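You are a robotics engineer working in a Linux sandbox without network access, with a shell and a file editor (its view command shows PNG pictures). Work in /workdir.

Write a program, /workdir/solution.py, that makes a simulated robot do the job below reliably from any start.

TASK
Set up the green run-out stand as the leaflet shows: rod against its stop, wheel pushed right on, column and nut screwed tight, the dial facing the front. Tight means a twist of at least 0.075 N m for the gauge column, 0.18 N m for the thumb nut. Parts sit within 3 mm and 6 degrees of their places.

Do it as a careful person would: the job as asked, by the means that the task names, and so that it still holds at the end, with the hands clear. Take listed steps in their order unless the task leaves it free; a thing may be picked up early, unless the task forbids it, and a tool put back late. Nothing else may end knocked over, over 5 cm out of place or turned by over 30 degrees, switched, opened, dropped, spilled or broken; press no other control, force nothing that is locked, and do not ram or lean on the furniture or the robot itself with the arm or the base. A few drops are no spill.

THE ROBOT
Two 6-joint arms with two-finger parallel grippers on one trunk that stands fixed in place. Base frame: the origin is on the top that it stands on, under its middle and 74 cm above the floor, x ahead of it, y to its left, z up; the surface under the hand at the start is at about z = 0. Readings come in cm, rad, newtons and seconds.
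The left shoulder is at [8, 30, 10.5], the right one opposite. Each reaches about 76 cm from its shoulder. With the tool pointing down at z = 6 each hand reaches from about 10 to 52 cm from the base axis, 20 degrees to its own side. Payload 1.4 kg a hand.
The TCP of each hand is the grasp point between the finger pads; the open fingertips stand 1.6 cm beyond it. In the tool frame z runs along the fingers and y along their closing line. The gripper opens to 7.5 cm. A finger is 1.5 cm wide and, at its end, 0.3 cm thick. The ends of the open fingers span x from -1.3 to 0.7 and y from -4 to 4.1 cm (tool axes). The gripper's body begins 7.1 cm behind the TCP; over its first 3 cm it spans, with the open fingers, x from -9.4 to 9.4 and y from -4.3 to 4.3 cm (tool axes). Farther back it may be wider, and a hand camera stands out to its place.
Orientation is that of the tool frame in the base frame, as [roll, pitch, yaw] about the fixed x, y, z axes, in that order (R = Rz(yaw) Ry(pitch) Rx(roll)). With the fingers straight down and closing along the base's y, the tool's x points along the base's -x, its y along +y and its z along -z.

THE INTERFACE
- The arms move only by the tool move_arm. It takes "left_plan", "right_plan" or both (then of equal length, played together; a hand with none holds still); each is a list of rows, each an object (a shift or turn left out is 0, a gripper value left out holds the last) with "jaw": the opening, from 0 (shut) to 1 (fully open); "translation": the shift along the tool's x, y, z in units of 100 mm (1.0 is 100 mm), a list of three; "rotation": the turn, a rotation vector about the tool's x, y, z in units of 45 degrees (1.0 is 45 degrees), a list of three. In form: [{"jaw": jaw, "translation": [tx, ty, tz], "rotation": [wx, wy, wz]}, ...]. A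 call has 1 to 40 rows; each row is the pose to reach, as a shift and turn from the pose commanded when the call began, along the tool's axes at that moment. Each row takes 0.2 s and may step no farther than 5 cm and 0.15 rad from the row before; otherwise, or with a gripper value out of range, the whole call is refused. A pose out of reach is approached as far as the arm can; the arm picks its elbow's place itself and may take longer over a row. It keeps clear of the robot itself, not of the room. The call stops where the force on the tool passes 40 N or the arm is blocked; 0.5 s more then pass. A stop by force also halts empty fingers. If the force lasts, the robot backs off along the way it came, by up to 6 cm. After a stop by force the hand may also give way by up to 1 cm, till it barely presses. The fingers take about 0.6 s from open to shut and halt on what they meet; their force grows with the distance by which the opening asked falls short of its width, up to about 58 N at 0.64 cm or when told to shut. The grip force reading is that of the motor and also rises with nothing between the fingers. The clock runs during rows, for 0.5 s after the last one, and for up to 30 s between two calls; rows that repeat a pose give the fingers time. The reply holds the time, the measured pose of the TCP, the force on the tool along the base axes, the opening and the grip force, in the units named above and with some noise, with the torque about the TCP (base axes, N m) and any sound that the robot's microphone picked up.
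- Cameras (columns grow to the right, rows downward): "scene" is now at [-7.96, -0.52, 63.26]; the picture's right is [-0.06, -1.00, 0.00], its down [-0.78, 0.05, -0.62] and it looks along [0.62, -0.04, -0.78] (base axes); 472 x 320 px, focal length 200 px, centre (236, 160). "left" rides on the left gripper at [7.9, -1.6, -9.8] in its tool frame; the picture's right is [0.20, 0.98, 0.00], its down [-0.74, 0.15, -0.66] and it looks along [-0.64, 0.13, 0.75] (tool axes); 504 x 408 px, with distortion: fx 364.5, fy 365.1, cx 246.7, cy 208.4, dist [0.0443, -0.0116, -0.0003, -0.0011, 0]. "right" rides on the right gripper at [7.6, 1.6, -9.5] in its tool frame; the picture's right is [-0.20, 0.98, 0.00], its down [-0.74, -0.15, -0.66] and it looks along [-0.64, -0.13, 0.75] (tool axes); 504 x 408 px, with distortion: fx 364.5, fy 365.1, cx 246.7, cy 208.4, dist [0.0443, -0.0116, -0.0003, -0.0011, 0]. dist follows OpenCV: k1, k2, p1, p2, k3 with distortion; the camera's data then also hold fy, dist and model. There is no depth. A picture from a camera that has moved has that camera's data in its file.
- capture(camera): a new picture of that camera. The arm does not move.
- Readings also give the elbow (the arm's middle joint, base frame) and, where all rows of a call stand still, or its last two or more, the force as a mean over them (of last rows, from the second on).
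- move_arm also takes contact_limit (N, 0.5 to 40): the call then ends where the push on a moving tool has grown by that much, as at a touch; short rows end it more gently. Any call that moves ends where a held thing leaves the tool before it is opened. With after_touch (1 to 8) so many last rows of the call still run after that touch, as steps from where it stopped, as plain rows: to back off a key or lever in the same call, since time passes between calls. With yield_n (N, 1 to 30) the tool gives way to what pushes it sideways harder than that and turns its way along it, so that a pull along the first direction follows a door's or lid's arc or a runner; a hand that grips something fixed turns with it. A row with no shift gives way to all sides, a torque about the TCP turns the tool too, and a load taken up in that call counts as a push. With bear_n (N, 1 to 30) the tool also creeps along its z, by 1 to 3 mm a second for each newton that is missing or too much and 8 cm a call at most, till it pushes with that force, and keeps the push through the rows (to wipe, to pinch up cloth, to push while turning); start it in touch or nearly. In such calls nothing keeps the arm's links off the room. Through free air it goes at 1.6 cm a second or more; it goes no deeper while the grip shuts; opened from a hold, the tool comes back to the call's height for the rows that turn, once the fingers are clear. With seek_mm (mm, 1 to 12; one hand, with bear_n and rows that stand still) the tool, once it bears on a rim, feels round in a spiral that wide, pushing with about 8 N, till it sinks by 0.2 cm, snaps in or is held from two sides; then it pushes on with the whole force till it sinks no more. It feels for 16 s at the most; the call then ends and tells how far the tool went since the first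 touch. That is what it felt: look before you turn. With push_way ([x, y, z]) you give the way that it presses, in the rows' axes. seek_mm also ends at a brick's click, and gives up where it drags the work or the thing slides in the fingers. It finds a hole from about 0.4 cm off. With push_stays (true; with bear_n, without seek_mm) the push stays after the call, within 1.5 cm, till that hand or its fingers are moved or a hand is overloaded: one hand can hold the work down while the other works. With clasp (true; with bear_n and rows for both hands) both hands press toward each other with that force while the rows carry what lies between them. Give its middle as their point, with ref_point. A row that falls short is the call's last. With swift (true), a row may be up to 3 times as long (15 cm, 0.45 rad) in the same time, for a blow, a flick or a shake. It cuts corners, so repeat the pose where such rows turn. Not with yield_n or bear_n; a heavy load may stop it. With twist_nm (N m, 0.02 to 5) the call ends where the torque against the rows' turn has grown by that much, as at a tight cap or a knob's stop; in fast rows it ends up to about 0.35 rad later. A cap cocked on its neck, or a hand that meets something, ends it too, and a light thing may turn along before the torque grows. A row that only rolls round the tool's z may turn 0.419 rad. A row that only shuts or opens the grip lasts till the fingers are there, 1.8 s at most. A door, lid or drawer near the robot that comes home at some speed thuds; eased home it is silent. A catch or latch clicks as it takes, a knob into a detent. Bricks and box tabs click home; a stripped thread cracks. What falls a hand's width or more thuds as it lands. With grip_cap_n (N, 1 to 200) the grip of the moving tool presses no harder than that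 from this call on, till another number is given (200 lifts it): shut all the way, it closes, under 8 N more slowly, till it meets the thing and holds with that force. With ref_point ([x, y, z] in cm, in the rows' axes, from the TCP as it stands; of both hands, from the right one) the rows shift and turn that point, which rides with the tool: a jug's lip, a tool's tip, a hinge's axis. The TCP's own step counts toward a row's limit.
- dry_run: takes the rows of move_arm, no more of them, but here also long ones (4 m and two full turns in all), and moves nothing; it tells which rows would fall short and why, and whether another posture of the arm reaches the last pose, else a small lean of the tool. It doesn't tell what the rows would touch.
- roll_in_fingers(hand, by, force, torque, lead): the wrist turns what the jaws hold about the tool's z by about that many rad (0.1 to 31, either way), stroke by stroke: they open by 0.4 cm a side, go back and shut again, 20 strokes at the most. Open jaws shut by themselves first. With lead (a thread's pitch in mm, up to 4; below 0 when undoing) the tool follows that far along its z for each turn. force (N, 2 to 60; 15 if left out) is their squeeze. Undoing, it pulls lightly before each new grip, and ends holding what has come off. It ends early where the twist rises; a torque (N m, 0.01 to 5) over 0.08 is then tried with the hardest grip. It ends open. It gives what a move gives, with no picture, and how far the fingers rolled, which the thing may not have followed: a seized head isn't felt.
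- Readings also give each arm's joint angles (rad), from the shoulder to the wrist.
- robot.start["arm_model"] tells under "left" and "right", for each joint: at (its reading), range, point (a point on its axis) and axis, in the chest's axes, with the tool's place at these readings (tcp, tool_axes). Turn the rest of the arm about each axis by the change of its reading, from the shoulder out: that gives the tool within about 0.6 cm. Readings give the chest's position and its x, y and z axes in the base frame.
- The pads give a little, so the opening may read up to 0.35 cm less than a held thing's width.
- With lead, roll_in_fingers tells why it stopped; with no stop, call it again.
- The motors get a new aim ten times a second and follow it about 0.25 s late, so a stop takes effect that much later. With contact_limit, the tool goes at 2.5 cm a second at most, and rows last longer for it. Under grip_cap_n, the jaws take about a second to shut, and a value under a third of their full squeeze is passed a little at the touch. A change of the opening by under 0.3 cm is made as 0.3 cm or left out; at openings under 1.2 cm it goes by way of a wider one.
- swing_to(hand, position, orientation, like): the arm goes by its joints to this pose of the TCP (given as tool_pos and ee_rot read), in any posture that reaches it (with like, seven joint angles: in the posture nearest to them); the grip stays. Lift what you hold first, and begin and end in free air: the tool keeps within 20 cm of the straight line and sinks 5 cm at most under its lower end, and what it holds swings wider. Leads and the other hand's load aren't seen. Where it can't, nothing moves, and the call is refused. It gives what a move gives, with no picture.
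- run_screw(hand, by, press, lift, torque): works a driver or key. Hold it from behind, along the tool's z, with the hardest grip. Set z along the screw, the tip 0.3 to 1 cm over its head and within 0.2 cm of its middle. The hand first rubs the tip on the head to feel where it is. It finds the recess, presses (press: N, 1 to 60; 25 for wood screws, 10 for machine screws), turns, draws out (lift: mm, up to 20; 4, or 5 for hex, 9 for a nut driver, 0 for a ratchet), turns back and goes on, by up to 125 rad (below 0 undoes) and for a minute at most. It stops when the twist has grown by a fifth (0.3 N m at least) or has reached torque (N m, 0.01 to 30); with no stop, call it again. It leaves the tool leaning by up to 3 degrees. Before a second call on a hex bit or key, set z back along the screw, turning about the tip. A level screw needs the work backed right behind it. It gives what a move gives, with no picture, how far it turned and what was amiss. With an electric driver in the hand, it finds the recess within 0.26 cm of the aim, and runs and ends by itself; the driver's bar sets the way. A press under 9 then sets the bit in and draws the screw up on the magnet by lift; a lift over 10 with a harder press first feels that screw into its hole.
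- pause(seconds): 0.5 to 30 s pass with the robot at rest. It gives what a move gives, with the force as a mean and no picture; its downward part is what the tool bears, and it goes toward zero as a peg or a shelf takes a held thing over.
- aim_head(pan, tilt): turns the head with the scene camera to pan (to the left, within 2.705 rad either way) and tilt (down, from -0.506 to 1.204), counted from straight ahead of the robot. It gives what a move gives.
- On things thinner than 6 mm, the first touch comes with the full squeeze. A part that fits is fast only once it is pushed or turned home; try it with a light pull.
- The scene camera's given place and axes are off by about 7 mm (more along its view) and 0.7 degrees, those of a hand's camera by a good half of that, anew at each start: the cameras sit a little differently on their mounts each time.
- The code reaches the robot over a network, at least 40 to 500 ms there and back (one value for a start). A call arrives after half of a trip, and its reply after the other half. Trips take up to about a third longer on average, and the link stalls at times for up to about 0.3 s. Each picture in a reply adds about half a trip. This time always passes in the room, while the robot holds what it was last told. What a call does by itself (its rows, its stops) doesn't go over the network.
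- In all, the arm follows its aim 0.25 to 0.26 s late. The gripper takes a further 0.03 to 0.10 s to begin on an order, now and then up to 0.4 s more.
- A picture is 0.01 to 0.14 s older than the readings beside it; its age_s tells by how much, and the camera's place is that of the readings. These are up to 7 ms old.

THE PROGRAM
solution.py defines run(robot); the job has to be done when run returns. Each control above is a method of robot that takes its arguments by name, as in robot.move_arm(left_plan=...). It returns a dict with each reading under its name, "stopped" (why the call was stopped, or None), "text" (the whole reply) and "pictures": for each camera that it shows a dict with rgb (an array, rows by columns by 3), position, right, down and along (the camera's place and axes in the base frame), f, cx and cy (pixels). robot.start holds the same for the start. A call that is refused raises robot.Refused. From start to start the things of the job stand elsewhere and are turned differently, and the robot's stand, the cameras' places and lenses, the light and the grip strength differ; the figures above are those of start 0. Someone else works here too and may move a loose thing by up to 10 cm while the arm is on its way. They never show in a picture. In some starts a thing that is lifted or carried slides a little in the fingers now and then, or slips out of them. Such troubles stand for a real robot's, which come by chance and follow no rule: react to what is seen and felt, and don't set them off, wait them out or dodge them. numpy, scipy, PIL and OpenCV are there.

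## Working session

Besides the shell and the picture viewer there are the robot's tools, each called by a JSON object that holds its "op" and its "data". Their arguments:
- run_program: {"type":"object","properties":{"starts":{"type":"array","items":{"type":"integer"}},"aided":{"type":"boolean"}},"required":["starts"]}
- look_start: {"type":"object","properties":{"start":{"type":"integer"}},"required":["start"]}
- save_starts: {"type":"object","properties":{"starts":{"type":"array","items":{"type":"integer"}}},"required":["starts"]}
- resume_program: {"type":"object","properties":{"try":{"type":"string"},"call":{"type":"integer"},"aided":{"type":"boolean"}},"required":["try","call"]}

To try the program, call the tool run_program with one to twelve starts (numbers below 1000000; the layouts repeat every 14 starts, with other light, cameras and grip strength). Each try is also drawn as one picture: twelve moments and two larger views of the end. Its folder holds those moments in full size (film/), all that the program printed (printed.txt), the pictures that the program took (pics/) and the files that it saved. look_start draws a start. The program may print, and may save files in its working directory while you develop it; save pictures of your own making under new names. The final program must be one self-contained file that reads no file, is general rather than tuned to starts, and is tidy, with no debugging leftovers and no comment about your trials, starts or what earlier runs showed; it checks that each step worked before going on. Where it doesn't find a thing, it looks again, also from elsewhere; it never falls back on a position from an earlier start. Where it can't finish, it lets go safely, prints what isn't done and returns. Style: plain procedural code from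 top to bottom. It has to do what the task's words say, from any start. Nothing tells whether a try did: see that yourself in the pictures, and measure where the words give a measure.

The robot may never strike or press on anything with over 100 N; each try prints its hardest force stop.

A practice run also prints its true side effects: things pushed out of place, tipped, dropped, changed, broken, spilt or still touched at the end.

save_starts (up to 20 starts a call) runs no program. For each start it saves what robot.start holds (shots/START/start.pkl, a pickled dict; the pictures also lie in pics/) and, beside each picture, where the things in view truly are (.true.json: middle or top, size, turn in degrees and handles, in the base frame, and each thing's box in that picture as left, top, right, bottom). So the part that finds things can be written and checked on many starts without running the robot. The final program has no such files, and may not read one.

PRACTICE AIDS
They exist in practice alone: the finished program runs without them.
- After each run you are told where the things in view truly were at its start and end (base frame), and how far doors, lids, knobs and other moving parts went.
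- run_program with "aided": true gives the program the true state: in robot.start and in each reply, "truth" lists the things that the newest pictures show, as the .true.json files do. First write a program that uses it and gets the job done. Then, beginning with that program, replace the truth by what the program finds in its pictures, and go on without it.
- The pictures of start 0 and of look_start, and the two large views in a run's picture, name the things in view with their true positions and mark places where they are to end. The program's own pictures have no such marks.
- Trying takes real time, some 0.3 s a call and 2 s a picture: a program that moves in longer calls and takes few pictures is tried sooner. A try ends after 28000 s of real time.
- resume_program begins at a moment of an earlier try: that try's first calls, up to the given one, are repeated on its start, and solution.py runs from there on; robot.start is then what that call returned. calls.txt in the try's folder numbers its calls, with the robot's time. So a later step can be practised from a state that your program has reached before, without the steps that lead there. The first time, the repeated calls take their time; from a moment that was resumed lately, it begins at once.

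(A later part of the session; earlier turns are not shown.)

```bash
cd /workdir; cat src/s6*.py src/s7*.py
```

```text
# ---------------------------------------------------------------- calibration

# How far an arm's foot, joint zeros and tool may be from what the readings say.
ARM_SPREAD = np.array([2.5, 2.5, 1, 0.02, 0.02, 0.05, 0.05, 0.02, 0.02, 0.06, 0.06, 0.06, 0.05, 0.05, 0.3, 0.005, 0.005, 0.005])
VIEW_SPREAD = np.array([0.05, 0.05, 0.05, 0.0015, 0.0015, 0.0015])


def begin(robot):
    LINK["robot"] = robot
    WHERE.clear()
    for hand in SIDE:
        mount = inv(read_pose(robot.start, hand)) @ read_camera(robot.start["pictures"][hand])
        ARM[hand] = {"given mount": mount, "mount": mount, "first foot": at(-30, 0) @ foot(hand), "views": [],
                     "holds": None, "close": False, "booked": [], "failed": []}
        set_errors(hand, np.zeros(len(ARM_SPREAD)))
    take_in(robot.start)
    for arm in ARM.values():
        arm["aim"] = arm["q"]


def set_errors(hand, errors):
    """Take on an arm's errors. Its readings are about right for a tool that points down, which gives its true base."""
    arm, down = ARM[hand], np.array([0, 0.45, 1.35, 1.35, np.pi / 2, 0])
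    arm.update(errors=errors, foot=arm["first foot"] @ twist(errors[:6]), offset=errors[6:12], tip=twist(errors[12:]))
    level = arm["first foot"] @ turn(Z, errors[5] - SIDE[hand] * errors[6])
    arm["base"] = at(*(tool_at(hand, down) - level @ chain(hand, down)[-1])[:2, 3]) @ level


def finger_outline(opening):
    """The edges of the fingers that the camera sees against the table."""
    outer = [(0.592, 0.279, 1.603), (0.61, 0.763, -1.207), (0.644, 2.191, -4.7)]
    inner = [(-0.442, 0.013, 1.6), (-1.754, 0.013, 0.163), (-4.943, 0.224, -3.399)]
    pairs = [*zip(outer, outer[1:]), ((0.582, 0.245, 1.6), (0.52, 0.035, 1.6))]
    if opening > 3.5:
        pairs += zip(inner, inner[1:])
    return join(*[line(*apply(flip @ at(0, opening / 2), [0.92 * a + 0.08 * b, 0.08 * a + 0.92 * b]), 0.25)
                  for a, b in np.array(pairs) for flip in (SAME, MIRROR)])


def find_mount(hand, shots):
    """Find from its own fingers how the camera sits on the hand."""
    seen = inv(ARM[hand]["given mount"])
    forms = [finger_outline(shot["arms"][hand][1]) for shot in shots]
    shifts = np.r_[[0 * Z], grid(np.arange(-1.2, 1.21, 0.06), np.arange(-1.2, 1.21, 0.06), np.arange(-1.5, 1.6, 0.3))]
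    score = sum(agreement(shot, form, at(*shifts.T) @ seen, blur=1.5)[0] for shot, form in zip(shots, forms))
    terms = [(shot, form, lambda x: twist(x) @ seen, None) for shot, form in zip(shots, forms)]
    x, _, good, counts = fit(terms, [0.3, 0.3, 0.5] + [0.006] * 3, (5, 4, 3, 2, 2), np.r_[shifts[score.argmax()], 0, 0, 0])
    DEV.say("mount", hand, x, good, counts)  #dev
    if good.sum() > max(0.7 * counts.sum(), 60):
        ARM[hand].update(mount=inv(twist(x) @ seen), mounted=True)


def spot_stand(shots):
    """A rough pose of the stand from the green that the shots show on the table, and its score."""
    xs, ys = np.arange(-35, 40, 0.5), np.arange(-65, 65, 0.5)
    points = grid(xs, ys, [PLATE])
    votes = np.zeros((len(xs), len(ys)), np.float32)
    for shot in shots:
        pixels = project(shot, apply(inv(shot["camera"]), points)).reshape(len(xs), len(ys), 2)
        seen = in_sight(shot, points, screens(shot, tuple(WHERE))).reshape(votes.shape)
        votes += (2 * sample(coloured(shot, "green"), pixels) - 1) * seen
    cells, best = grid(np.arange(-22, 22.1, 0.5), np.arange(-22, 22.1, 0.5), [0]), (0, None)
    for yaw in np.radians(np.arange(-30, 31, 3)):
        x, y, _ = apply(turn(Z, -yaw), cells).T
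        pattern = np.select([(abs(x) < 3.5) & (abs(y) < 10), (abs(x - 4) < 8.6) & (abs(y) < 16),
                             (abs(x - 4) < 13) & (abs(y) < 20)], [-1, 1, -0.3]).reshape(89, 89)
        score = cv2.filter2D(np.clip(votes, -1, 1), -1, pattern.astype(np.float32), borderType=cv2.BORDER_CONSTANT)
        i, j = np.unravel_index(score.argmax(), score.shape)
        if score[i, j] > best[0]:
            best = score[i, j], at(xs[i], ys[j]) @ turn(Z, yaw)
    return best


def sight_stand(shot, rough):
    """Fix a shot's camera on the stand's edges and keep it for the calibration; whether that worked."""
    bodies = screens(shot, ("stand",))
    starts = [inv(shot["camera"])]
    if rough:
        found = spot_stand([shot])[1]
        starts += [] if found is None else [starts[0] @ found]
        green = dict(shot, images={}, colours={}, rgb=np.repeat(150 * coloured(shot, "green")[..., None], 3, 2))
        starts = [start @ twist(fit([(green, STAND_OUTLINE, lambda x: start @ twist(x), bodies)],
                                    [3] * 3 + [0.1] * 3, (20, 14, 10, 6, 4))[0]) for start in starts]
    for start in starts:
        x, information, good, counts = fit([(shot, STAND, lambda x: inv(twist(x)) @ start, bodies)],
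                                           [1.5] * 3 + [0.05] * 3, (8, 5, 3, 2, 2))
        DEV.say("stand", shot["hand"], rough, good, counts, untwist(inv(shot["camera"]) @ inv(start) @ twist(x)))  #dev
        if good[0] > max(120, 0.72 * counts[0]):
            shot.update(camera=inv(start) @ twist(x), sighted=True)
            noise = np.linalg.inv(information + np.eye(6)) + np.diag(VIEW_SPREAD ** 2)
            ARM[shot["hand"]]["views"].append((shot["arms"][shot["hand"]][0], shot["camera"], np.linalg.inv(np.linalg.cholesky(noise))))
            return True
    return False


def calibrate(hand):
    """Fit an arm's errors to the places from which its camera has seen the stand."""
    arm = ARM[hand]
    q, cameras, scales = (np.array(each) for each in zip(*arm["views"]))

    def misses(errors):
        set_errors(hand, errors)
        return (scales @ untwist(inv(cameras) @ tool_at(hand, q) @ arm["mount"])[..., None])[..., 0]

    errors = arm["errors"]
    for attempt in range(6):
        miss = misses(errors)
        weight = np.repeat(1 / (1 + (length(miss) / 6) ** 2 * (attempt > 2)), 6)
        rows = np.array([(misses(errors + step) - miss).ravel() / 1e-5 for step in 1e-5 * np.eye(len(errors))])
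        errors = errors - np.linalg.solve(rows * weight @ rows.T + np.diag(ARM_SPREAD ** -2),
                                          rows @ (weight * miss.ravel()) + errors / ARM_SPREAD ** 2)
    set_errors(hand, errors)
    DEV.say("calibrated", hand, len(q), length(miss).round(1))  #dev


def renew(shots):
    """Give shots that did not show the stand their camera's place by the newest calibration."""
    for shot in shots:
        if not shot.get("sighted"):
            shot["camera"] = tool_at(shot["hand"], shot["arms"][shot["hand"]][0]) @ ARM[shot["hand"]]["mount"]


def find_stand():
    """Raise the arms, look round for the stand and make its frame the room's."""
    WHERE["unknown"] = SAME
    for hand, arm in ARM.items():
        up = np.array([arm["q"][0], 0.0, 1.3, 1.5, np.pi / 2, 0])
        drive(hand, list(joint_path(hand, [arm["q"], arm["q"] - (0, 0.25, 0, 0, 0, 0), up], 4.0)))
        park(hand)
    shots = []
    for attempt in range(3):
        for hand, side in SIDE.items():
            own = []
            for y, opening in ((24, OPEN), (10, 4.5), (-2, NARROW)):
                choices = viewpoints(hand, (2 - 6 * attempt, side * y, 2), 32, 45, 0.68, 17, OPEN)
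                for q in sorted(choices, key=lambda q: length(q - ARM[hand]["q"]))[:3]:
                    if travel(hand, q, jaw=opening):
                        own.append(snap(hand))
                        break
            park(hand)
            if not ARM[hand].get("mounted"):
                find_mount(hand, own)
            shots += own
        renew(shots)
        score, pose = spot_stand(shots)
        DEV.say("spot", score, untwist(pose))  #dev
        if score > 900 and all(arm.get("mounted") for arm in ARM.values()):
            break
    else:
        raise Trouble("the green stand is nowhere to be seen")
    for hand, arm in ARM.items():
        arm["first foot"] = inv(pose) @ arm["first foot"]
        set_errors(hand, arm["errors"])
    WHERE["stand"] = SAME
    renew(shots)
    return shots


def learn_arm(hand, shots):
    """Show the stand to an arm's camera from very different postures."""
    arm, tried = ARM[hand], []
    for attempt in range(24):
        if len(arm["views"]) >= 11:
            break
        choices = viewpoints(hand, [(3, -5, 2), (3, 0, 2), (3, 5, 2)], 22, 50, 0.62, 15.5)
        if not len(choices):
            break
        known = np.array([view[0] for view in arm["views"]] + tried + [arm["q"]])
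        novelty = length((choices[:, None] - known) * (2, 2, 2, 2, 1.5, 0.6)).min(1)
        tried.append(choices[(novelty - 0.12 * length(choices - arm["q"])).argmax()])
        if travel(hand, tried[-1], jaw=NARROW):
            shots.append(snap(hand))
            if (len(arm["views"]) > 2 and sight_stand(shots[-1], False)) or sight_stand(shots[-1], True):
                calibrate(hand)
                renew(shots)
    for shot in shots:
        if shot["hand"] == hand and not shot.get("sighted"):
            sight_stand(shot, False)
    if len(arm["views"]) < 6:
        raise Trouble(f"the {hand} camera cannot make out the stand")
    calibrate(hand)
    renew(shots)


def table_points():
    return grid(np.arange(-31, 33, 3.0), np.arange(-48, 49, 3.0), [1.0])


def covers(shot, points, bodies):
    """Whether a shot shows points of the table from near enough and steeply enough."""
    ways = shot["camera"][:3, 3] - points
    return (length(ways) < 55) & (unit(ways)[:, 2] > 0.45) & in_sight(shot, points, bodies)


def sweep(hand, shots, points, most):
    """Take shots till an arm can add little to the points of the table that two of them show."""
    for _ in range(most):
        wanting = 2 - np.minimum(sum(covers(shot, points, screens(shot, ("unknown",))) * 1 for shot in shots), 2)
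        mine = length(points - ARM[hand]["foot"][:3, 3]) < length(points - ARM[OTHER[hand]]["foot"][:3, 3]) + 10
        wanting = wanting * mine
        if wanting.sum() < 10:
            return
        choices = viewpoints(hand, points[wanting > 0], 28, 48, 0.6, 15.5)
        views = [pretend(hand, q, ARM[hand]["shot"]) for q in choices]
        gains = np.array([wanting @ covers(view, points, screens(view, ("unknown",))) for view in views])
        if gains.max(initial=0) < 10:
            return
        if travel(hand, choices[gains.argmax()]):
            shots.append(snap(hand))
            DEV.say("sweep", hand, gains.max(), wanting.sum())  #dev
            if sight_stand(shots[-1], False):
                calibrate(hand)
                renew(shots)


# ---------------------------------------------------------------- finding things

def uncovered(shot, without, border):
    """A small image that is 1 where a shot looks at the table past the robot and all known things but some."""
    height, width = shot["rgb"].shape[:2]
    v, u = grid(np.arange(3, height, 6), np.arange(3, width, 6)).T
    ways = np.c_[(u - shot["cx"]) / shot["f"], (v - shot["cy"]) / shot["fy"], 1 + 0 * u] @ shot["camera"][:3, :3].T
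    eye = shot["camera"][:3, 3]
    free = ~hidden(screens(shot, without), eye, eye + ways * (eye[2] / np.maximum(-ways[:, 2:], 0.2)))
    return cv2.erode(free.reshape(-1, len(range(3, width, 6))).astype(np.float32), np.ones((2 * border + 1,) * 2))


def candidates(name, shots, near, reach):
    """The likeliest places, within reach of a place, of a thing's middle: where all views show its colour."""
    thing = KIND[name]
    xs, ys = (np.arange(max(centre - reach, -limit), min(centre + reach, limit), 0.6) for centre, limit in zip(near, (42, 60)))
    heights = np.unique([round(apply(rest, thing["middle"])[2] + base) for rest in thing["rests"] for base in (0, 2)])
    points = grid(heights, xs, ys)[:, [1, 2, 0]].reshape(-1, len(ys), 3).astype(np.float32)
    flat = ("unknown", name) + (() if thing["colour"] in ("clutter", "pale", "green") else ("stand", "cradle", "board", "arm"))
    votes, voters = np.zeros((2,) + points.shape[:2], np.float32)
    for shot in shots:
        local = apply(inv(shot["camera"]).astype(np.float32), points)
        pixels = project(shot, local)
        weight = sample(uncovered(shot, flat, 2 if thing["colour"] == "clutter" else 1), (pixels - 3) / 6) * framed(shot, local) * np.minimum(35 / length(local), 1) ** 3
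        votes += weight * sample(coloured(shot, thing["colour"]), pixels)
        voters += weight
    size = {"cradle": 4, "board": 4, "dial": 2, "wheel": 2}.get(name, 1)
    surround = cv2.GaussianBlur(votes / (voters + 0.01), (0, 0), 8 * size) / (cv2.GaussianBlur(1.0 * (voters > 0), (0, 0), 8 * size) + 0.01)
    heat = votes / (voters + 0.4) * (gaps(furniture((name, "unknown")), points, 0) > (1 if thing["colour"] == "clutter" else -0.3))
    heat = (cv2.GaussianBlur(heat, (0, 0), size) * (1 - 1.8 * surround)).reshape(len(heights), -1)
    points = points.reshape(len(heights), -1, 3)[heat.argmax(0), np.arange(heat.shape[1])]
    heat = heat.max(0)
    DEV.S["heat"] = heat.reshape(len(xs), -1), voters[:len(xs)]  #dev
    while heat.max() > 0.08:
        best = points[heat.argmax()]
        DEV.say("  candidate", name, best, heat.max())  #dev
        yield best
        heat = heat * (length((points - best)[:, :2]) > 6 * thing["step"])


def best_views(name, shots, points, most):
    """The few shots that show some points best and from different sides, each with the solids in its way."""
    offers = []
    for shot in shots:
        way = shot["camera"][:3, 3] - points.mean(0)
        if framed(shot, apply(inv(shot["camera"]), points)).mean() > 0.3 and length(way) < 70:
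            bodies = screens(shot, (name, "unknown"))
            offers.append([in_sight(shot, points, bodies).mean() ** 2 / (length(way) + 10), unit(way), shot, bodies])
    views = []
    while offers and len(views) < most:
        offers.sort(key=lambda offer: offer[0])
        worth, way, shot, bodies = offers.pop()
        if worth < 0.001:
            break
        views.append((shot, bodies))
        for offer in offers:
            offer[0] *= min(0.5 + length(offer[1] - way), 1)
    return views


def match(name, views, poses, blur):
    """How well a thing's edges match some views, at each of many poses close to the first."""
    form = KIND[name]["form"]
    scores, counts = zip(*[agreement(shot, form, inv(shot["camera"]) @ poses, bodies, blur) for shot, bodies in views])
    return np.dot(counts, scores) / (sum(counts) + 0.15 * len(form["points"]))


def likeness(name, views, pose, summed=False):
    """How well a thing at a pose explains some views by its edges and colours: on average, or summed over the edges."""
    thing, scores, counts, matches = KIND[name], [], [], []
    for shot, bodies in views:
        local = inv(shot["camera"]) @ pose
        score, count = agreement(shot, thing["form"], at(*grid([0, -0.07, 0.07], [0, -0.07, 0.07]).T) @ local, bodies)
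        scores.append(score.max())
        counts.append(count)
        for colour, points, way in thing["skin"]:
            seen = in_sight(shot, apply(pose, points), bodies) & ((inv(local)[:3, 3] - points) @ way >= 0)
            matches += list(sample(coloured(shot, colour), project(shot, apply(local, points))[None])[0, seen])
    edge = np.dot(scores, counts) - 0.15 * sum(counts) if summed else np.dot(scores, counts) / (sum(counts) + 0.15 * len(thing["form"]["points"]))
    hull = apply(pose, thing["hull"])
    edge *= 1 - np.clip(-0.6 - hull[:, 2].min(), 0, 2) / 4 - np.clip(-0.3 - gaps(STAND_OUTLINE, hull, 0).min(), 0, 0.5)
    return edge * min(1, 0.2 + (np.mean(matches) if matches else 0.8))


def refine(name, views, pose, spread=0.4, level=False):
    """Fit a resting thing's pose to some views: first by trying many small moves, then on the nearest edges.

    With level, its height and its lean stay as they are.
    """
    thing = KIND[name]
    give = np.array([1, thing["wobble"], thing["wobble"]]) * (1e-4 if level else 1)
    points = apply(pose, thing["hull"])
    centre = at(*points.mean(0))
    along = np.linalg.svd(points[:, :2] - centre[:2, 3], full_matrices=False)[2][0]
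    radius = length(points[:, :2] - centre[:2, 3]).max()
    for size, blur in ((spread, 2), (0.2, 1), (0.08, 1)):
        steps = RANDOM.normal(0, size, (500, 6)) * (1, 1, *give * (0.3, 1, 1), min(1 / radius, 0.3))
        steps[:250] *= 0.2
        steps[:250, :2] += np.outer(RANDOM.uniform(-1, 1, 250), along) * size * radius * (not level)
        steps[0] = 0
        poses = centre @ twist(steps) @ inv(centre) @ pose
        pose = poses[(match(name, views, poses, blur) - (0.15 if level else 0.01) * length(steps[:, :3])).argmax()]

    def moved(x):
        return centre @ twist(x) @ inv(centre) @ pose

    terms = [(shot, thing["form"], lambda x, seen=inv(shot["camera"]): seen @ moved(x), bodies) for shot, bodies in views]
    shift = 0.04 if level else 0.3
    return moved(fit(terms, [shift, shift, *give * (0.2, 1, 1), 0.1], (5, 3, 2) if thing["wobble"] > 0.1 else (3, 2))[0])


def guesses(name, views, place):
    """The poses of a thing with its middle near a place whose edges match best, lying in any of its ways."""
    thing, found = KIND[name], []
    step = thing["step"]
    beside = gaps(furniture((name, "unknown")), place[None] * (1, 1, 0) + Z, 0)[0] < 2
    raised = name == "dial" or (beside and name not in FIXTURES)
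    cells = step * np.array([0, -1, 1, -2, 2, -3, 3, -4, 4])
    shifts = at(*grid(cells, cells, [2.2, 1.1, 0] if raised else [0]).T)
    for rest in thing["rests"]:
        rest = at(*-apply(rest, thing["middle"])[:2]) @ rest
        yaws = around(int(2 * np.pi * np.percentile(length(apply(rest, thing["hull"])[:, :2]), 70) / (1.6 * step)))
        if length(apply(rest, thing["hull"]).std(0)[:2] @ [[1], [-1]]) < 0.03 and abs(rest[2, 2]) > 0.99:
            yaws = yaws[:1]
        for yaw in yaws[np.cos(yaws) > (0.9 if name == "leaflet" else -2)]:
            poses = shifts @ at(*place[:2]) @ turn(Z, yaw) @ rest
            scores = match(name, views, poses, round(5 * step))
            found.append((scores.max(), poses[scores.argmax()]))
    return [pose for _, pose in sorted(found, key=lambda each: -each[0])[:4]]


def identify(name, shots, poses, spread=0.4):
    """The best fit of a thing from some rough poses, and its likeness."""
    thing = KIND[name]
    views = best_views(name, shots, apply(poses[0], thing["hull"][::len(thing["hull"]) // 40 + 1]), 5)
    if not views:
        return 0, poses[0]
    poses = [refine(name, views, pose, spread) for pose in poses]
    pose = max(poses, key=lambda pose: likeness(name, views, pose))
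    for _ in range(2 if len(thing["twins"]) else 0):
        twins = sorted(pose @ np.array(thing["twins"]), key=lambda twin: -likeness(name, views, twin, True))[:2]
        pose = max([pose] + [refine(name, views, twin) for twin in twins], key=lambda pose: likeness(name, views, pose, True))
    return likeness(name, views, pose), pose


def detect(name, shots, near=(0, 0), reach=100, most=8):
    """The best match of a thing in some shots, and its likeness."""
    holder, seat = HOMES.get(name, (None, None))
    best = identify(name, shots, [WHERE[holder] @ seat]) if holder in WHERE else (0, None)
    for _, place in zip(range(most), candidates(name, shots, near, reach)):
        if best[0] > KIND[name]["sure"]:
            break
        views = best_views(name, shots, place + 1.5 * BALL_SIDES * (1, 1, 0.3) + 0.5 * Z, 4)
        if views:
            found = identify(name, shots, guesses(name, views, place))
            DEV.say("   match", found[0], untwist(found[1]))  #dev
            best = max(best, found, key=lambda each: each[0])
    return best
```

```bash
cd /workdir; cat src/s8a*.py src/s9*.py
```

```text
# ---------------------------------------------------------------- planning grips
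# A grip is the pose of a part in the tool's frame.

SPINS = turn(Z, around(24))
CORNERS = [(0.59, 0, 1.6), (-0.45, 0, 1.6), (-9.4, 0, -5.2), (10.7, 0, -8.6)]  # of the fingers and the camera
SPARE, STAND_OFF = 1.4, 4.5  # how much wider than a part the fingers open, and from how far they close in


def part(name, pinches, alike, seat, depth, on="stand", screwed=0.0):
    """How a part is handled.

    A pinch is a point, the axis along which the fingers close on it, the width there and a cost. The poses
    in alike make no difference. The part sinks by depth onto its seat, a pose in the frame of what it sits on.
    """
    grips, widths, costs = [], [], []
    for point, axis, width, cost in pinches:
        across = np.eye(3)[abs(axis).argmin()]
        centre = frame(np.array([np.cross(axis, across), axis, across]).T, point)
        for flip in (SAME, turn(Z, np.pi))[:1 if len(alike) >= len(SPINS) else 2]:
            for x, z, shallow in ((0, 1.3, 1.1), (-0.05, 1.15, 0.7), (-0.1, 0.95, 0.4), (-0.2, 0.55, 0.15), (-0.3, -0.1, 0)):
                grips += list(at(x, 0, z) @ turn(Y, around(36)) @ flip @ inv(centre))
                widths += [width] * 36
                costs += [cost + shallow] * 36
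    grips, widths, costs = np.array(grips), np.array(widths), np.array(costs)
    palm = np.r_[LINK_BALLS[6], LINK_BALLS[6] @ MIRROR]
    fingers = gaps(KIND[name]["form"], apply(inv(grips), finger_balls(widths)), FINGER_BALLS[:, 3]).min(1)
    free = (fingers > -0.1) & (gaps(KIND[name]["form"], apply(inv(grips), palm[:, :3]), palm[:, 3]).min(1) > 0.5)
    return {"grips": grips[free], "widths": widths[free], "costs": costs[free], "alike": np.array(alike),
            "seat": seat, "depth": depth, "on": on, "screwed": screwed}


def either_end(height):
    return np.r_[SPINS, SPINS @ at(0, 0, height) @ FLIP]


VEE_PINCHES = [((0, 0, 2), Y, 2.6, 0), ((0, 0, 2.4), X, 5.6, 0.4)]
PART = {name: part(name, *details) for name, details in {
    "vee": (VEE_PINCHES, SPINS[::12], at(0, 7, PLATE), 0.92),
    "second vee": (VEE_PINCHES, SPINS[::12], at(0, -7, PLATE), 0.92),
    "stop": ([((0, 0, 3.2), Y, 1.58, 0), ((0, 0, 4.2), Y, 1.58, 0.2)], SPINS, at(0, 13.35, 2.23), 1.5),
    "rod": ([((0, 0, z), Y, 1.2, abs(z - 11.3) / 2) for z in (11.3, 10, 12.6)], SPINS, at(0, 12.6, 5.85) @ UPRIGHT, 1.6),
    "wheel": ([((0, 0, 0), Y, 4, 0)], either_end(0), at(0, 0, 22.37), 2.5, "rod"),
    "column": ([((0, 0, z), Y, 1.2, z / 20) for z in (3.2, 4.6, 5.6, 6.4, 7.2)] + [((0, 0, 1.1), Y, 2.6, 0.2)],
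               SPINS, at(7, 0, PLATE), 1.22, "stand", 0.075),
    "sleeve": ([((0, 0, 2.5), Y, 2.56, 0), ((0, 0, 3.9), Y, 2.56, 0.1), ((0, 0, 1.1), Y, 2.56, 0.1)],
               either_end(5), at(7, 0, 4.4), 8.0),
    "arm": ([((x, 0, 0.7), Y, 2.2, abs(x + 1) / 4) for x in (-1, -3.2, 1.5)] + [((-1.5, 0, 0.7), Z, 1.4, 0)],
            [SAME, at(0, 0, 1.4) @ FLIP], at(7, 0, 9.4), 3.0),
    "nut": ([((0, 0, 1.05), Y, 2.8, 0), ((0, 0, 0.78), Z, 1.57, 0.5)], SPINS, at(7, 0, 10.8), 1.6, "stand", 0.18),
    "dial": ([((0, 0, 0), apply(turn(X, angle), Y), 5.25, abs(angle) / 2) for angle in (-0.9, -0.68, -0.4, 0, 0.4, 0.68, 0.9)]
             + [((0, y, z), X, 2, 0.1) for y, z in ((0, 0.8), (1.2, 0), (-1.2, 0))]
             + [((0, 0, -4), apply(turn(Z, angle), Y), 0.78, 4) for angle in (-1.3, -0.26, 0, 0.26, 1.3, 1.57)],
             [SAME], at(-7, 0, 4.6), 4.3, "arm"),
}.items()}
DONE, TIGHT = [], []  # the parts that are in place, and those that have been screwed tight


def goal_of(name):
    """Where a part belongs, and the direction from which it goes there."""
    pose = WHERE[PART[name]["on"]] @ PART[name]["seat"]
    if name == "dial":
        pose = at(pose[0, 3], pose[1, 3], PART["arm"]["seat"][2, 3] + PART[name]["seat"][2, 3])
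    return pose, pose[:3, 2] if name == "wheel" else Z


def options(hand, name, poses, lift, costs, grips=None, without=(), most=500):
    """Add to the costs of grips that of holding a part at the best of some poses; gives the tool's poses too.

    The hand has to come and go along its fingers, and to move with the part by lift.
    A grip that is given, being already made, may use up some of the margins.
    """
    slack = 0.2 if grips else 0
    grips, widths = grips or (PART[name]["grips"], PART[name]["widths"])
    openings = np.minimum(widths + SPARE, OPEN)
    costs = np.reshape(costs, (len(grips), -1)) + np.zeros(len(poses))
    grip, pose = np.nonzero(np.isfinite(costs))
    tools = poses[pose] @ inv(grips)[grip]
    lowest = apply(tools, CORNERS)[..., 2] - abs(tools[:, 2, 1:2]) * (openings[grip, None] / 2 + (0.3, 0.3, 2.4, 0))
    keep = (lowest.min(1) + slack > 0.05) & (tools[:, 2, 2] < 0.3 + slack)
    grip, pose, tools, free, postures = grip[keep], pose[keep], tools[keep], np.ones(keep.sum()), np.zeros((keep.sum(), 0, 6))
    for up, back in ((0, 0), (1, 0), (0, 1), (0.5, 0), (0, 0.5)):
        q = joints_for(hand, at(*up * lift) @ tools @ at(0, 0, -back * STAND_OFF))
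        free = np.minimum(free, leeway(hand, q) + slack / 5)
        postures = np.concatenate([postures, q[:, None]], 1)
        grip, pose, tools, postures, free = (each[free > 0.04] for each in (grip, pose, tools, postures, free))
    cost = costs[grip, pose] + 0.1 / free + 1.2 * (1 + tools[:, 2, 2]) + (length(tools[:, :2, 3] - ARM[hand]["base"][:2, 3]) / 58) ** 4
    for failed in ARM[hand]["failed"]:
        cost += 1.5 * (length(tools[:, :3, 3] - failed[:3, 3]) < 12) * ((tools[:, :3, :3] * failed[:3, :3]).sum((1, 2)) > 2.85)
    best = np.argsort(cost + RANDOM.uniform(0, 3, len(cost)))[:most]
    room, bodies = np.full(len(best), 3.0), furniture((name, *without))
    for stage, jaws in ((0, openings), (0, widths), (1, widths), (2, openings), (3, widths), (4, openings)):
        if len(best):
            room = np.minimum(room, clearance(hand, postures[best, stage], jaws[grip[best]], bodies, shun="foot") + slack)
            best, room = best[room > 0.08], room[room > 0.08]
    cost[best] += 0.3 / (room + 0.1)
    best = best[np.argsort(-cost[best])]
    totals, chosen = np.full(len(grips), np.inf), np.tile(SAME, (len(grips), 1, 1))
    totals[grip[best]], chosen[grip[best]] = cost[best], tools[best]
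    return totals, chosen


def spins(hand, name, tools, widths, without):
    """How far the tool can turn round a part's seat from each of some poses, clockwise and back."""
    goal = goal_of(name)[0]
    turned = goal @ SPINS @ inv(goal) @ tools[:, None]
    free = leeway(hand, joints_for(hand, turned)) > 0.04
    if free.any():
        fingers = apply(turned[free], finger_balls(widths + 1)[np.nonzero(free)[0]])
        free[free] = gaps(furniture((name, *without)), fingers, FINGER_BALLS[:, 3], 0.5).min(1) > 0.05
    return np.array([-np.cumprod(free[:, :0:-1], 1).sum(1), np.cumprod(free[:, 1:], 1).sum(1)]) * 2 * np.pi / len(SPINS)


def seat_options(hand, name, costs, grips=None, without=()):
    """The options for putting a part in its place. The dial may go in turned, and screws want room to turn."""
    goal, way = goal_of(name)
    lift = way * (PART[name]["depth"] + 1.5)
    if name == "dial":
        turned = abs(untwist(SPINS)[:, 5])
        return options(hand, name, goal @ SPINS, lift, costs[:, None] + 0.6 * (turned + (turned > 0)), grips, without, 1200)
    totals, tools = options(hand, name, goal @ PART[name]["alike"], lift, costs, grips, without)
    if PART[name]["screwed"]:
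        some, widths = np.isfinite(totals), grips[1] if grips else PART[name]["widths"]
        least, most = spins(hand, name, tools[some], widths[some], without)
        totals[some] += 12 * (1 + tools[some, 2, 2]) + 4 / (most - least + 0.25) - 2
    return totals, tools


def swivel_costs(hand, costs, tools):
    """Add to the costs of grips on the dial in its hole for what they would leave it off the front."""
    some, wanted = np.isfinite(costs), to_front()[:, None]
    left = abs(wanted - np.clip(wanted, *spins(hand, "dial", tools[some], PART["dial"]["widths"][some], ()))).min(0)
    costs[some] += 3 * left
    return costs


def to_front():
    """The turns that would make the dial face the front, the shortest first."""
    return untwist(inv(WHERE["dial"]) @ goal_of("dial")[0])[5] + 2 * np.pi * np.array([0, -1, 1])


STEADY = {"vee": (0, 1), "second vee": (0, 1), "stop": (1,), "rod": (0,), "wheel": (1,), "column": (0, 0, 1), "sleeve": (0,),
          "arm": (0, 1), "nut": (0,), "dial": (0, 0, 1, 1, 2, 3)}  # the rests in which a part may be left
LIFT = 2.3 * Z
PITCH = 0.125


def roomiest(name, poses, count, without=()):
    """Some of a part's poses that are well away from all else."""
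    room = gaps(furniture((name, *without)), marks(name, poses), 0, 4.5).min(1)
    return poses[np.argsort(-room, kind="stable")[:min(count, (room > 3).sum())]]


def free_places(name, count):
    """Poses in which a part can be put down for a while, mostly between the arms. The column may stand on the stand."""
    middle = (ARM["left"]["base"] + ARM["right"]["base"])[:2, 3] / 2
    spots = np.r_[RANDOM.uniform((8, -18), (26, 18), (4 * count, 2)), RANDOM.uniform((8, -45), (40, 45), (6 * count, 2))]
    rests = np.array(KIND[name]["rests"])[RANDOM.choice(STEADY[name], len(spots))]
    poses = at(*(middle + RANDOM.permutation(spots)).T) @ turn(Z, RANDOM.uniform(0, 2 * np.pi, len(spots))) @ rests
    ledges = at(*grid([6.5, 9], [-13, -10.5, 10.5, 13], [PLATE]).T)
    return [*roomiest(name, poses, count), *roomiest(name, ledges, 8 * (name == "column"), ("stand",))]


def nearer_places(name, count):
    """Poses in which a part that is on the table would lie as it does, but in easier reach."""
    points = marks(name)
    if points[:, 2].min() > 0.9:
        return []
    base = min((arm["base"][:2, 3] for arm in ARM.values()), key=lambda base: length(base - points[0, :2]))
    shifts = RANDOM.uniform(0.2, 0.8, (10 * count, 1)) * (base + RANDOM.uniform((20, -20), (30, 20), (10 * count, 2)) - points[0, :2])
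    return list(roomiest(name, at(*shifts.T, -apply(WHERE[name], KIND[name]["hull"])[:, 2].min()) @ WHERE[name], count))


def rested(name, pose, play=0.0):
    """A pose set level in the rest that it is near; if it is about on the table, within play of that."""
    middle = KIND[name]["middle"]
    for rest in KIND[name]["rests"]:
        offset = pose @ inv(rest)
        level = turn(Z, np.arctan2(offset[1, 0], offset[0, 0])) @ rest
        shift = apply(pose, middle) - apply(level, middle)
        if offset[2, 2] > np.cos(0.07):
            return at(*shift[:2], np.clip(shift[2], -play, play) if shift[2] < 0.45 else shift[2]) @ level
    return pose


def likest(name, pose, other):
    """Of the poses that make no difference to a part, the one nearest to another."""
    poses = pose @ PART[name]["alike"]
    pose = poses[length(untwist(inv(poses) @ other)[:, 3:]).argmin()]
    return pose @ turn(Z, untwist(inv(pose) @ other)[5] * (len(poses) >= len(SPINS)))


def spun(name, pose, other):
    """The same, but the dial may be turned in its hole too."""
    return pose @ turn(Z, untwist(inv(pose) @ other)[5]) if name == "dial" else likest(name, pose, other)


def misfit(name, pose, other):
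    """By how many cm and rad two poses of a part differ."""
    pose = likest(name, pose, other)
    middle = KIND[name]["hull"].mean(0)
    return length(apply(pose, middle) - apply(other, middle)), length(untwist(inv(pose) @ other)[3:])


def engaged(name, astray=0.45, above=-0.4):
    """Whether a part is on its pin, in its hole or on its thread, however far; or just so near to that."""
    if PART[name]["on"] not in ["stand"] + DONE:
        return False
    goal, way = goal_of(name)
    pose = spun(name, WHERE[name], goal)
    height = (pose - goal)[:3, 3] @ way
    return (length((pose - goal)[:3, 3] - height * way) < astray and -0.6 < height < PART[name]["depth"] + above
            and length(untwist(inv(goal) @ pose)[3:]) < 0.27 * astray)


def pick_options(hand, name, without=()):
    poses = rested(name, WHERE[name]) @ PART[name]["alike"]
    return options(hand, name, poses, LIFT * (not engaged(name)), PART[name]["costs"], without=without, most=1200)


def cheapest(hand, costs, tools, place=None, extra=0):
    best = costs.argmin()
    return {"cost": costs[best] + extra, "hand": hand, "grip": best, "tool": tools[best], "place": place}


def plan(name, aside=False, without=()):
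    """The cheapest way to move a part on: its cost, the hand, the grip, the tool's pose and a place on the table.

    Without a place the part goes straight to its seat; else it is put down there to be gripped anew.
    """
    costs, alike = PART[name]["costs"], PART[name]["alike"]
    picks = {hand: pick_options(hand, name, without) for hand in SIDE}
    if name == "dial" and engaged(name):
        return min((cheapest(hand, swivel_costs(hand, *picks[hand]), picks[hand][1]) for hand in SIDE), key=lambda each: each["cost"])
    plans = [cheapest(hand, seat_options(hand, name, totals, without=without)[0], tools, extra=np.inf if aside else 0)
             for hand, (totals, tools) in picks.items()]
    if min(each["cost"] for each in plans) > 5.5 and not engaged(name):
        seats = {hand: seat_options(hand, name, costs, without=without)[0] for hand in SIDE}
        for place in free_places(name, 24) + nearer_places(name, 8):
            after = min(options(hand, name, place @ alike, LIFT, seats[hand], None, without, 40)[0].min() for hand in SIDE)
            plans += [cheapest(hand, options(hand, name, place @ alike, 2 * Z, totals, None, without, 40)[0], tools, place,
                               min(after, 12 + length(place[:2, 3]) / 10) + 1 + 6 * (name == "dial" and abs(place[2, 0]) < 0.5)) for hand, (totals, tools) in picks.items()]
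    return min(plans, key=lambda each: each["cost"])


# ---------------------------------------------------------------- the job

def survey():
    """Calibrate the arms and find everything on the table."""
    shots = find_stand()
    for hand in SIDE:
        learn_arm(hand, shots)
        sweep(hand, shots, table_points(), 10)
        park(hand)
    for attempt in range(2):
        for name in FIXTURES + ("vee", "second vee", "stop", "wheel", "rod", "sleeve", "nut", "dial", "arm", "column"):
            if name not in WHERE:
                score, pose = detect(name, shots)
                DEV.say("found", name, score, pose is not None and untwist(pose))  #dev
                if score > 0.55 * KIND[name]["sure"]:
                    WHERE[name] = pose
        if "leaflet" in WHERE:
            WHERE.pop("unknown", None)
        if attempt or all(name in WHERE for name in FIXTURES + tuple(PART)):
            break
        more = []
        for hand in SIDE:
            sweep(hand, more, table_points(), 10)
            park(hand)
        shots += more
    DEV.keep("survey", shots=shots)  #dev


def loose(but):
    return [name for name in PART if name in WHERE and name not in DONE and name != but]


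def touches(name, poses, other, margin):
    """Whether a part at any of some poses comes within a margin of another thing."""
    return gaps(solids(KIND[other]["form"], WHERE[other]), apply(poses, KIND[name]["hull"]), 0).min() < margin


def lying_on(name):
    """The loose parts that a part would run into if it were lifted."""
    lifted = at(0, 0, np.linspace(1, LIFT[2], 6)) @ WHERE[name]
    return [other for other in loose(name) if touches(name, lifted, other, 0)
            and marks(other)[:, 2].mean() > marks(name)[:, 2].mean()]


def in_the_way(name):
    """The loose parts that lie on the stand, or where a part has to pass to its seat."""
    goal, way = goal_of(name)
    passing = at(*np.outer(np.linspace(0, PART[name]["depth"] + 2, 5), way).T) @ goal
    return [other for other in loose(name) if touches(name, passing, other, 1)
            or (touches(other, WHERE[other], "stand", 0.3) and marks(other)[:, 2].mean() > PLATE)]


def shut_in(name):
    """Whether a loose part can be taken now, but not once the parts before it are in place."""
    now, order = dict(WHERE), list(PART)
    for earlier in order[:order.index(name)]:
        WHERE[earlier] = goal_of(earlier)[0]
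    later = min(pick_options(hand, name, order[order.index(name):])[0].min() for hand in SIDE)
    WHERE.clear()
    WHERE.update(now)
    return later == np.inf and min(pick_options(hand, name, order)[0].min() for hand in SIDE) < np.inf


def in_place(name):
    """Whether a part was last seen in its place; the wheel's is on a rod that is against the stop."""
    goal = PART["rod"]["seat"] @ PART[name]["seat"] if name == "wheel" else goal_of(name)[0]
    shift, angle = misfit(name, WHERE[name], goal)
    DEV.say("in place?", name, shift, angle)  #dev
    return shift < 0.24 and angle < 0.08 and (name in TIGHT or not PART[name]["screwed"])


def move(name, aside=False, waiting=()):
    """Bring a part to its place, or just aside, after whatever hinders that; the waiting parts stay."""
    for attempt in range(5 if aside else 12):
        try:
            look(name)
            if not aside and in_place(name):
                return
            hindering = lying_on(name) + ([] if aside else in_the_way(name))
            step = plan(name, aside)
            DEV.say("plan", name, aside, hindering, step["cost"], step["hand"], untwist(step["tool"]), step["place"] is not None and untwist(step["place"]))  #dev
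            if step["cost"] == np.inf and not hindering:
                hindering = [other for other in loose(name) if touches(name, WHERE[name], other, 2.9)
                             and plan(name, aside, (other,))["cost"] < np.inf]
            hindering = [other for other in hindering if other not in waiting]
            if hindering:
                move(hindering[0], True, (name, *waiting))
                continue
            if step["cost"] == np.inf:
                raise Trouble(f"no hand can get at the {name}")
            pick(name, step)
            if step["place"] is not None:
                put_down(step["hand"], name, step["place"])
                if aside:
                    return
                continue
            insert(step["hand"], name)
            if PART[name]["screwed"]:
                screw(step["hand"], name)
            if name == "dial":
                swivel(step["hand"])
            release(step["hand"])
        except Trouble as trouble:
            print(f"Trying again: {trouble}.")
            DEV.say("trouble", trouble)  #dev
            for hand in SIDE:
                let_go(hand)
    raise Trouble(f"the {name} could not be moved where it should go")


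def assemble():
    for name in PART:
        if name in WHERE and name not in DONE and shut_in(name):
            try:
                move(name, True)
            except Trouble as trouble:
                print(f"Going on, though {trouble}.")
    for name in PART:
        if name not in DONE:
            move(name)
            DONE.append(name)
            for arm in ARM.values():
                arm["failed"] = []
            DEV.keep(name)  #dev


def run(robot):
    robot = DEV.start(robot, globals())  #dev
    begin(robot)
    try:
        survey()
        assemble()
        print("The stand is set up.")
    except Trouble as trouble:
        print(f"Stopped, as {trouble}. Not done: {', '.join(name for name in PART if name not in DONE)}.")
    for hand in SIDE:
        try:
            let_go(hand)
            park(hand)
        except Trouble as trouble:
            print(f"The {hand} arm stays where it is, as {trouble}.")
```

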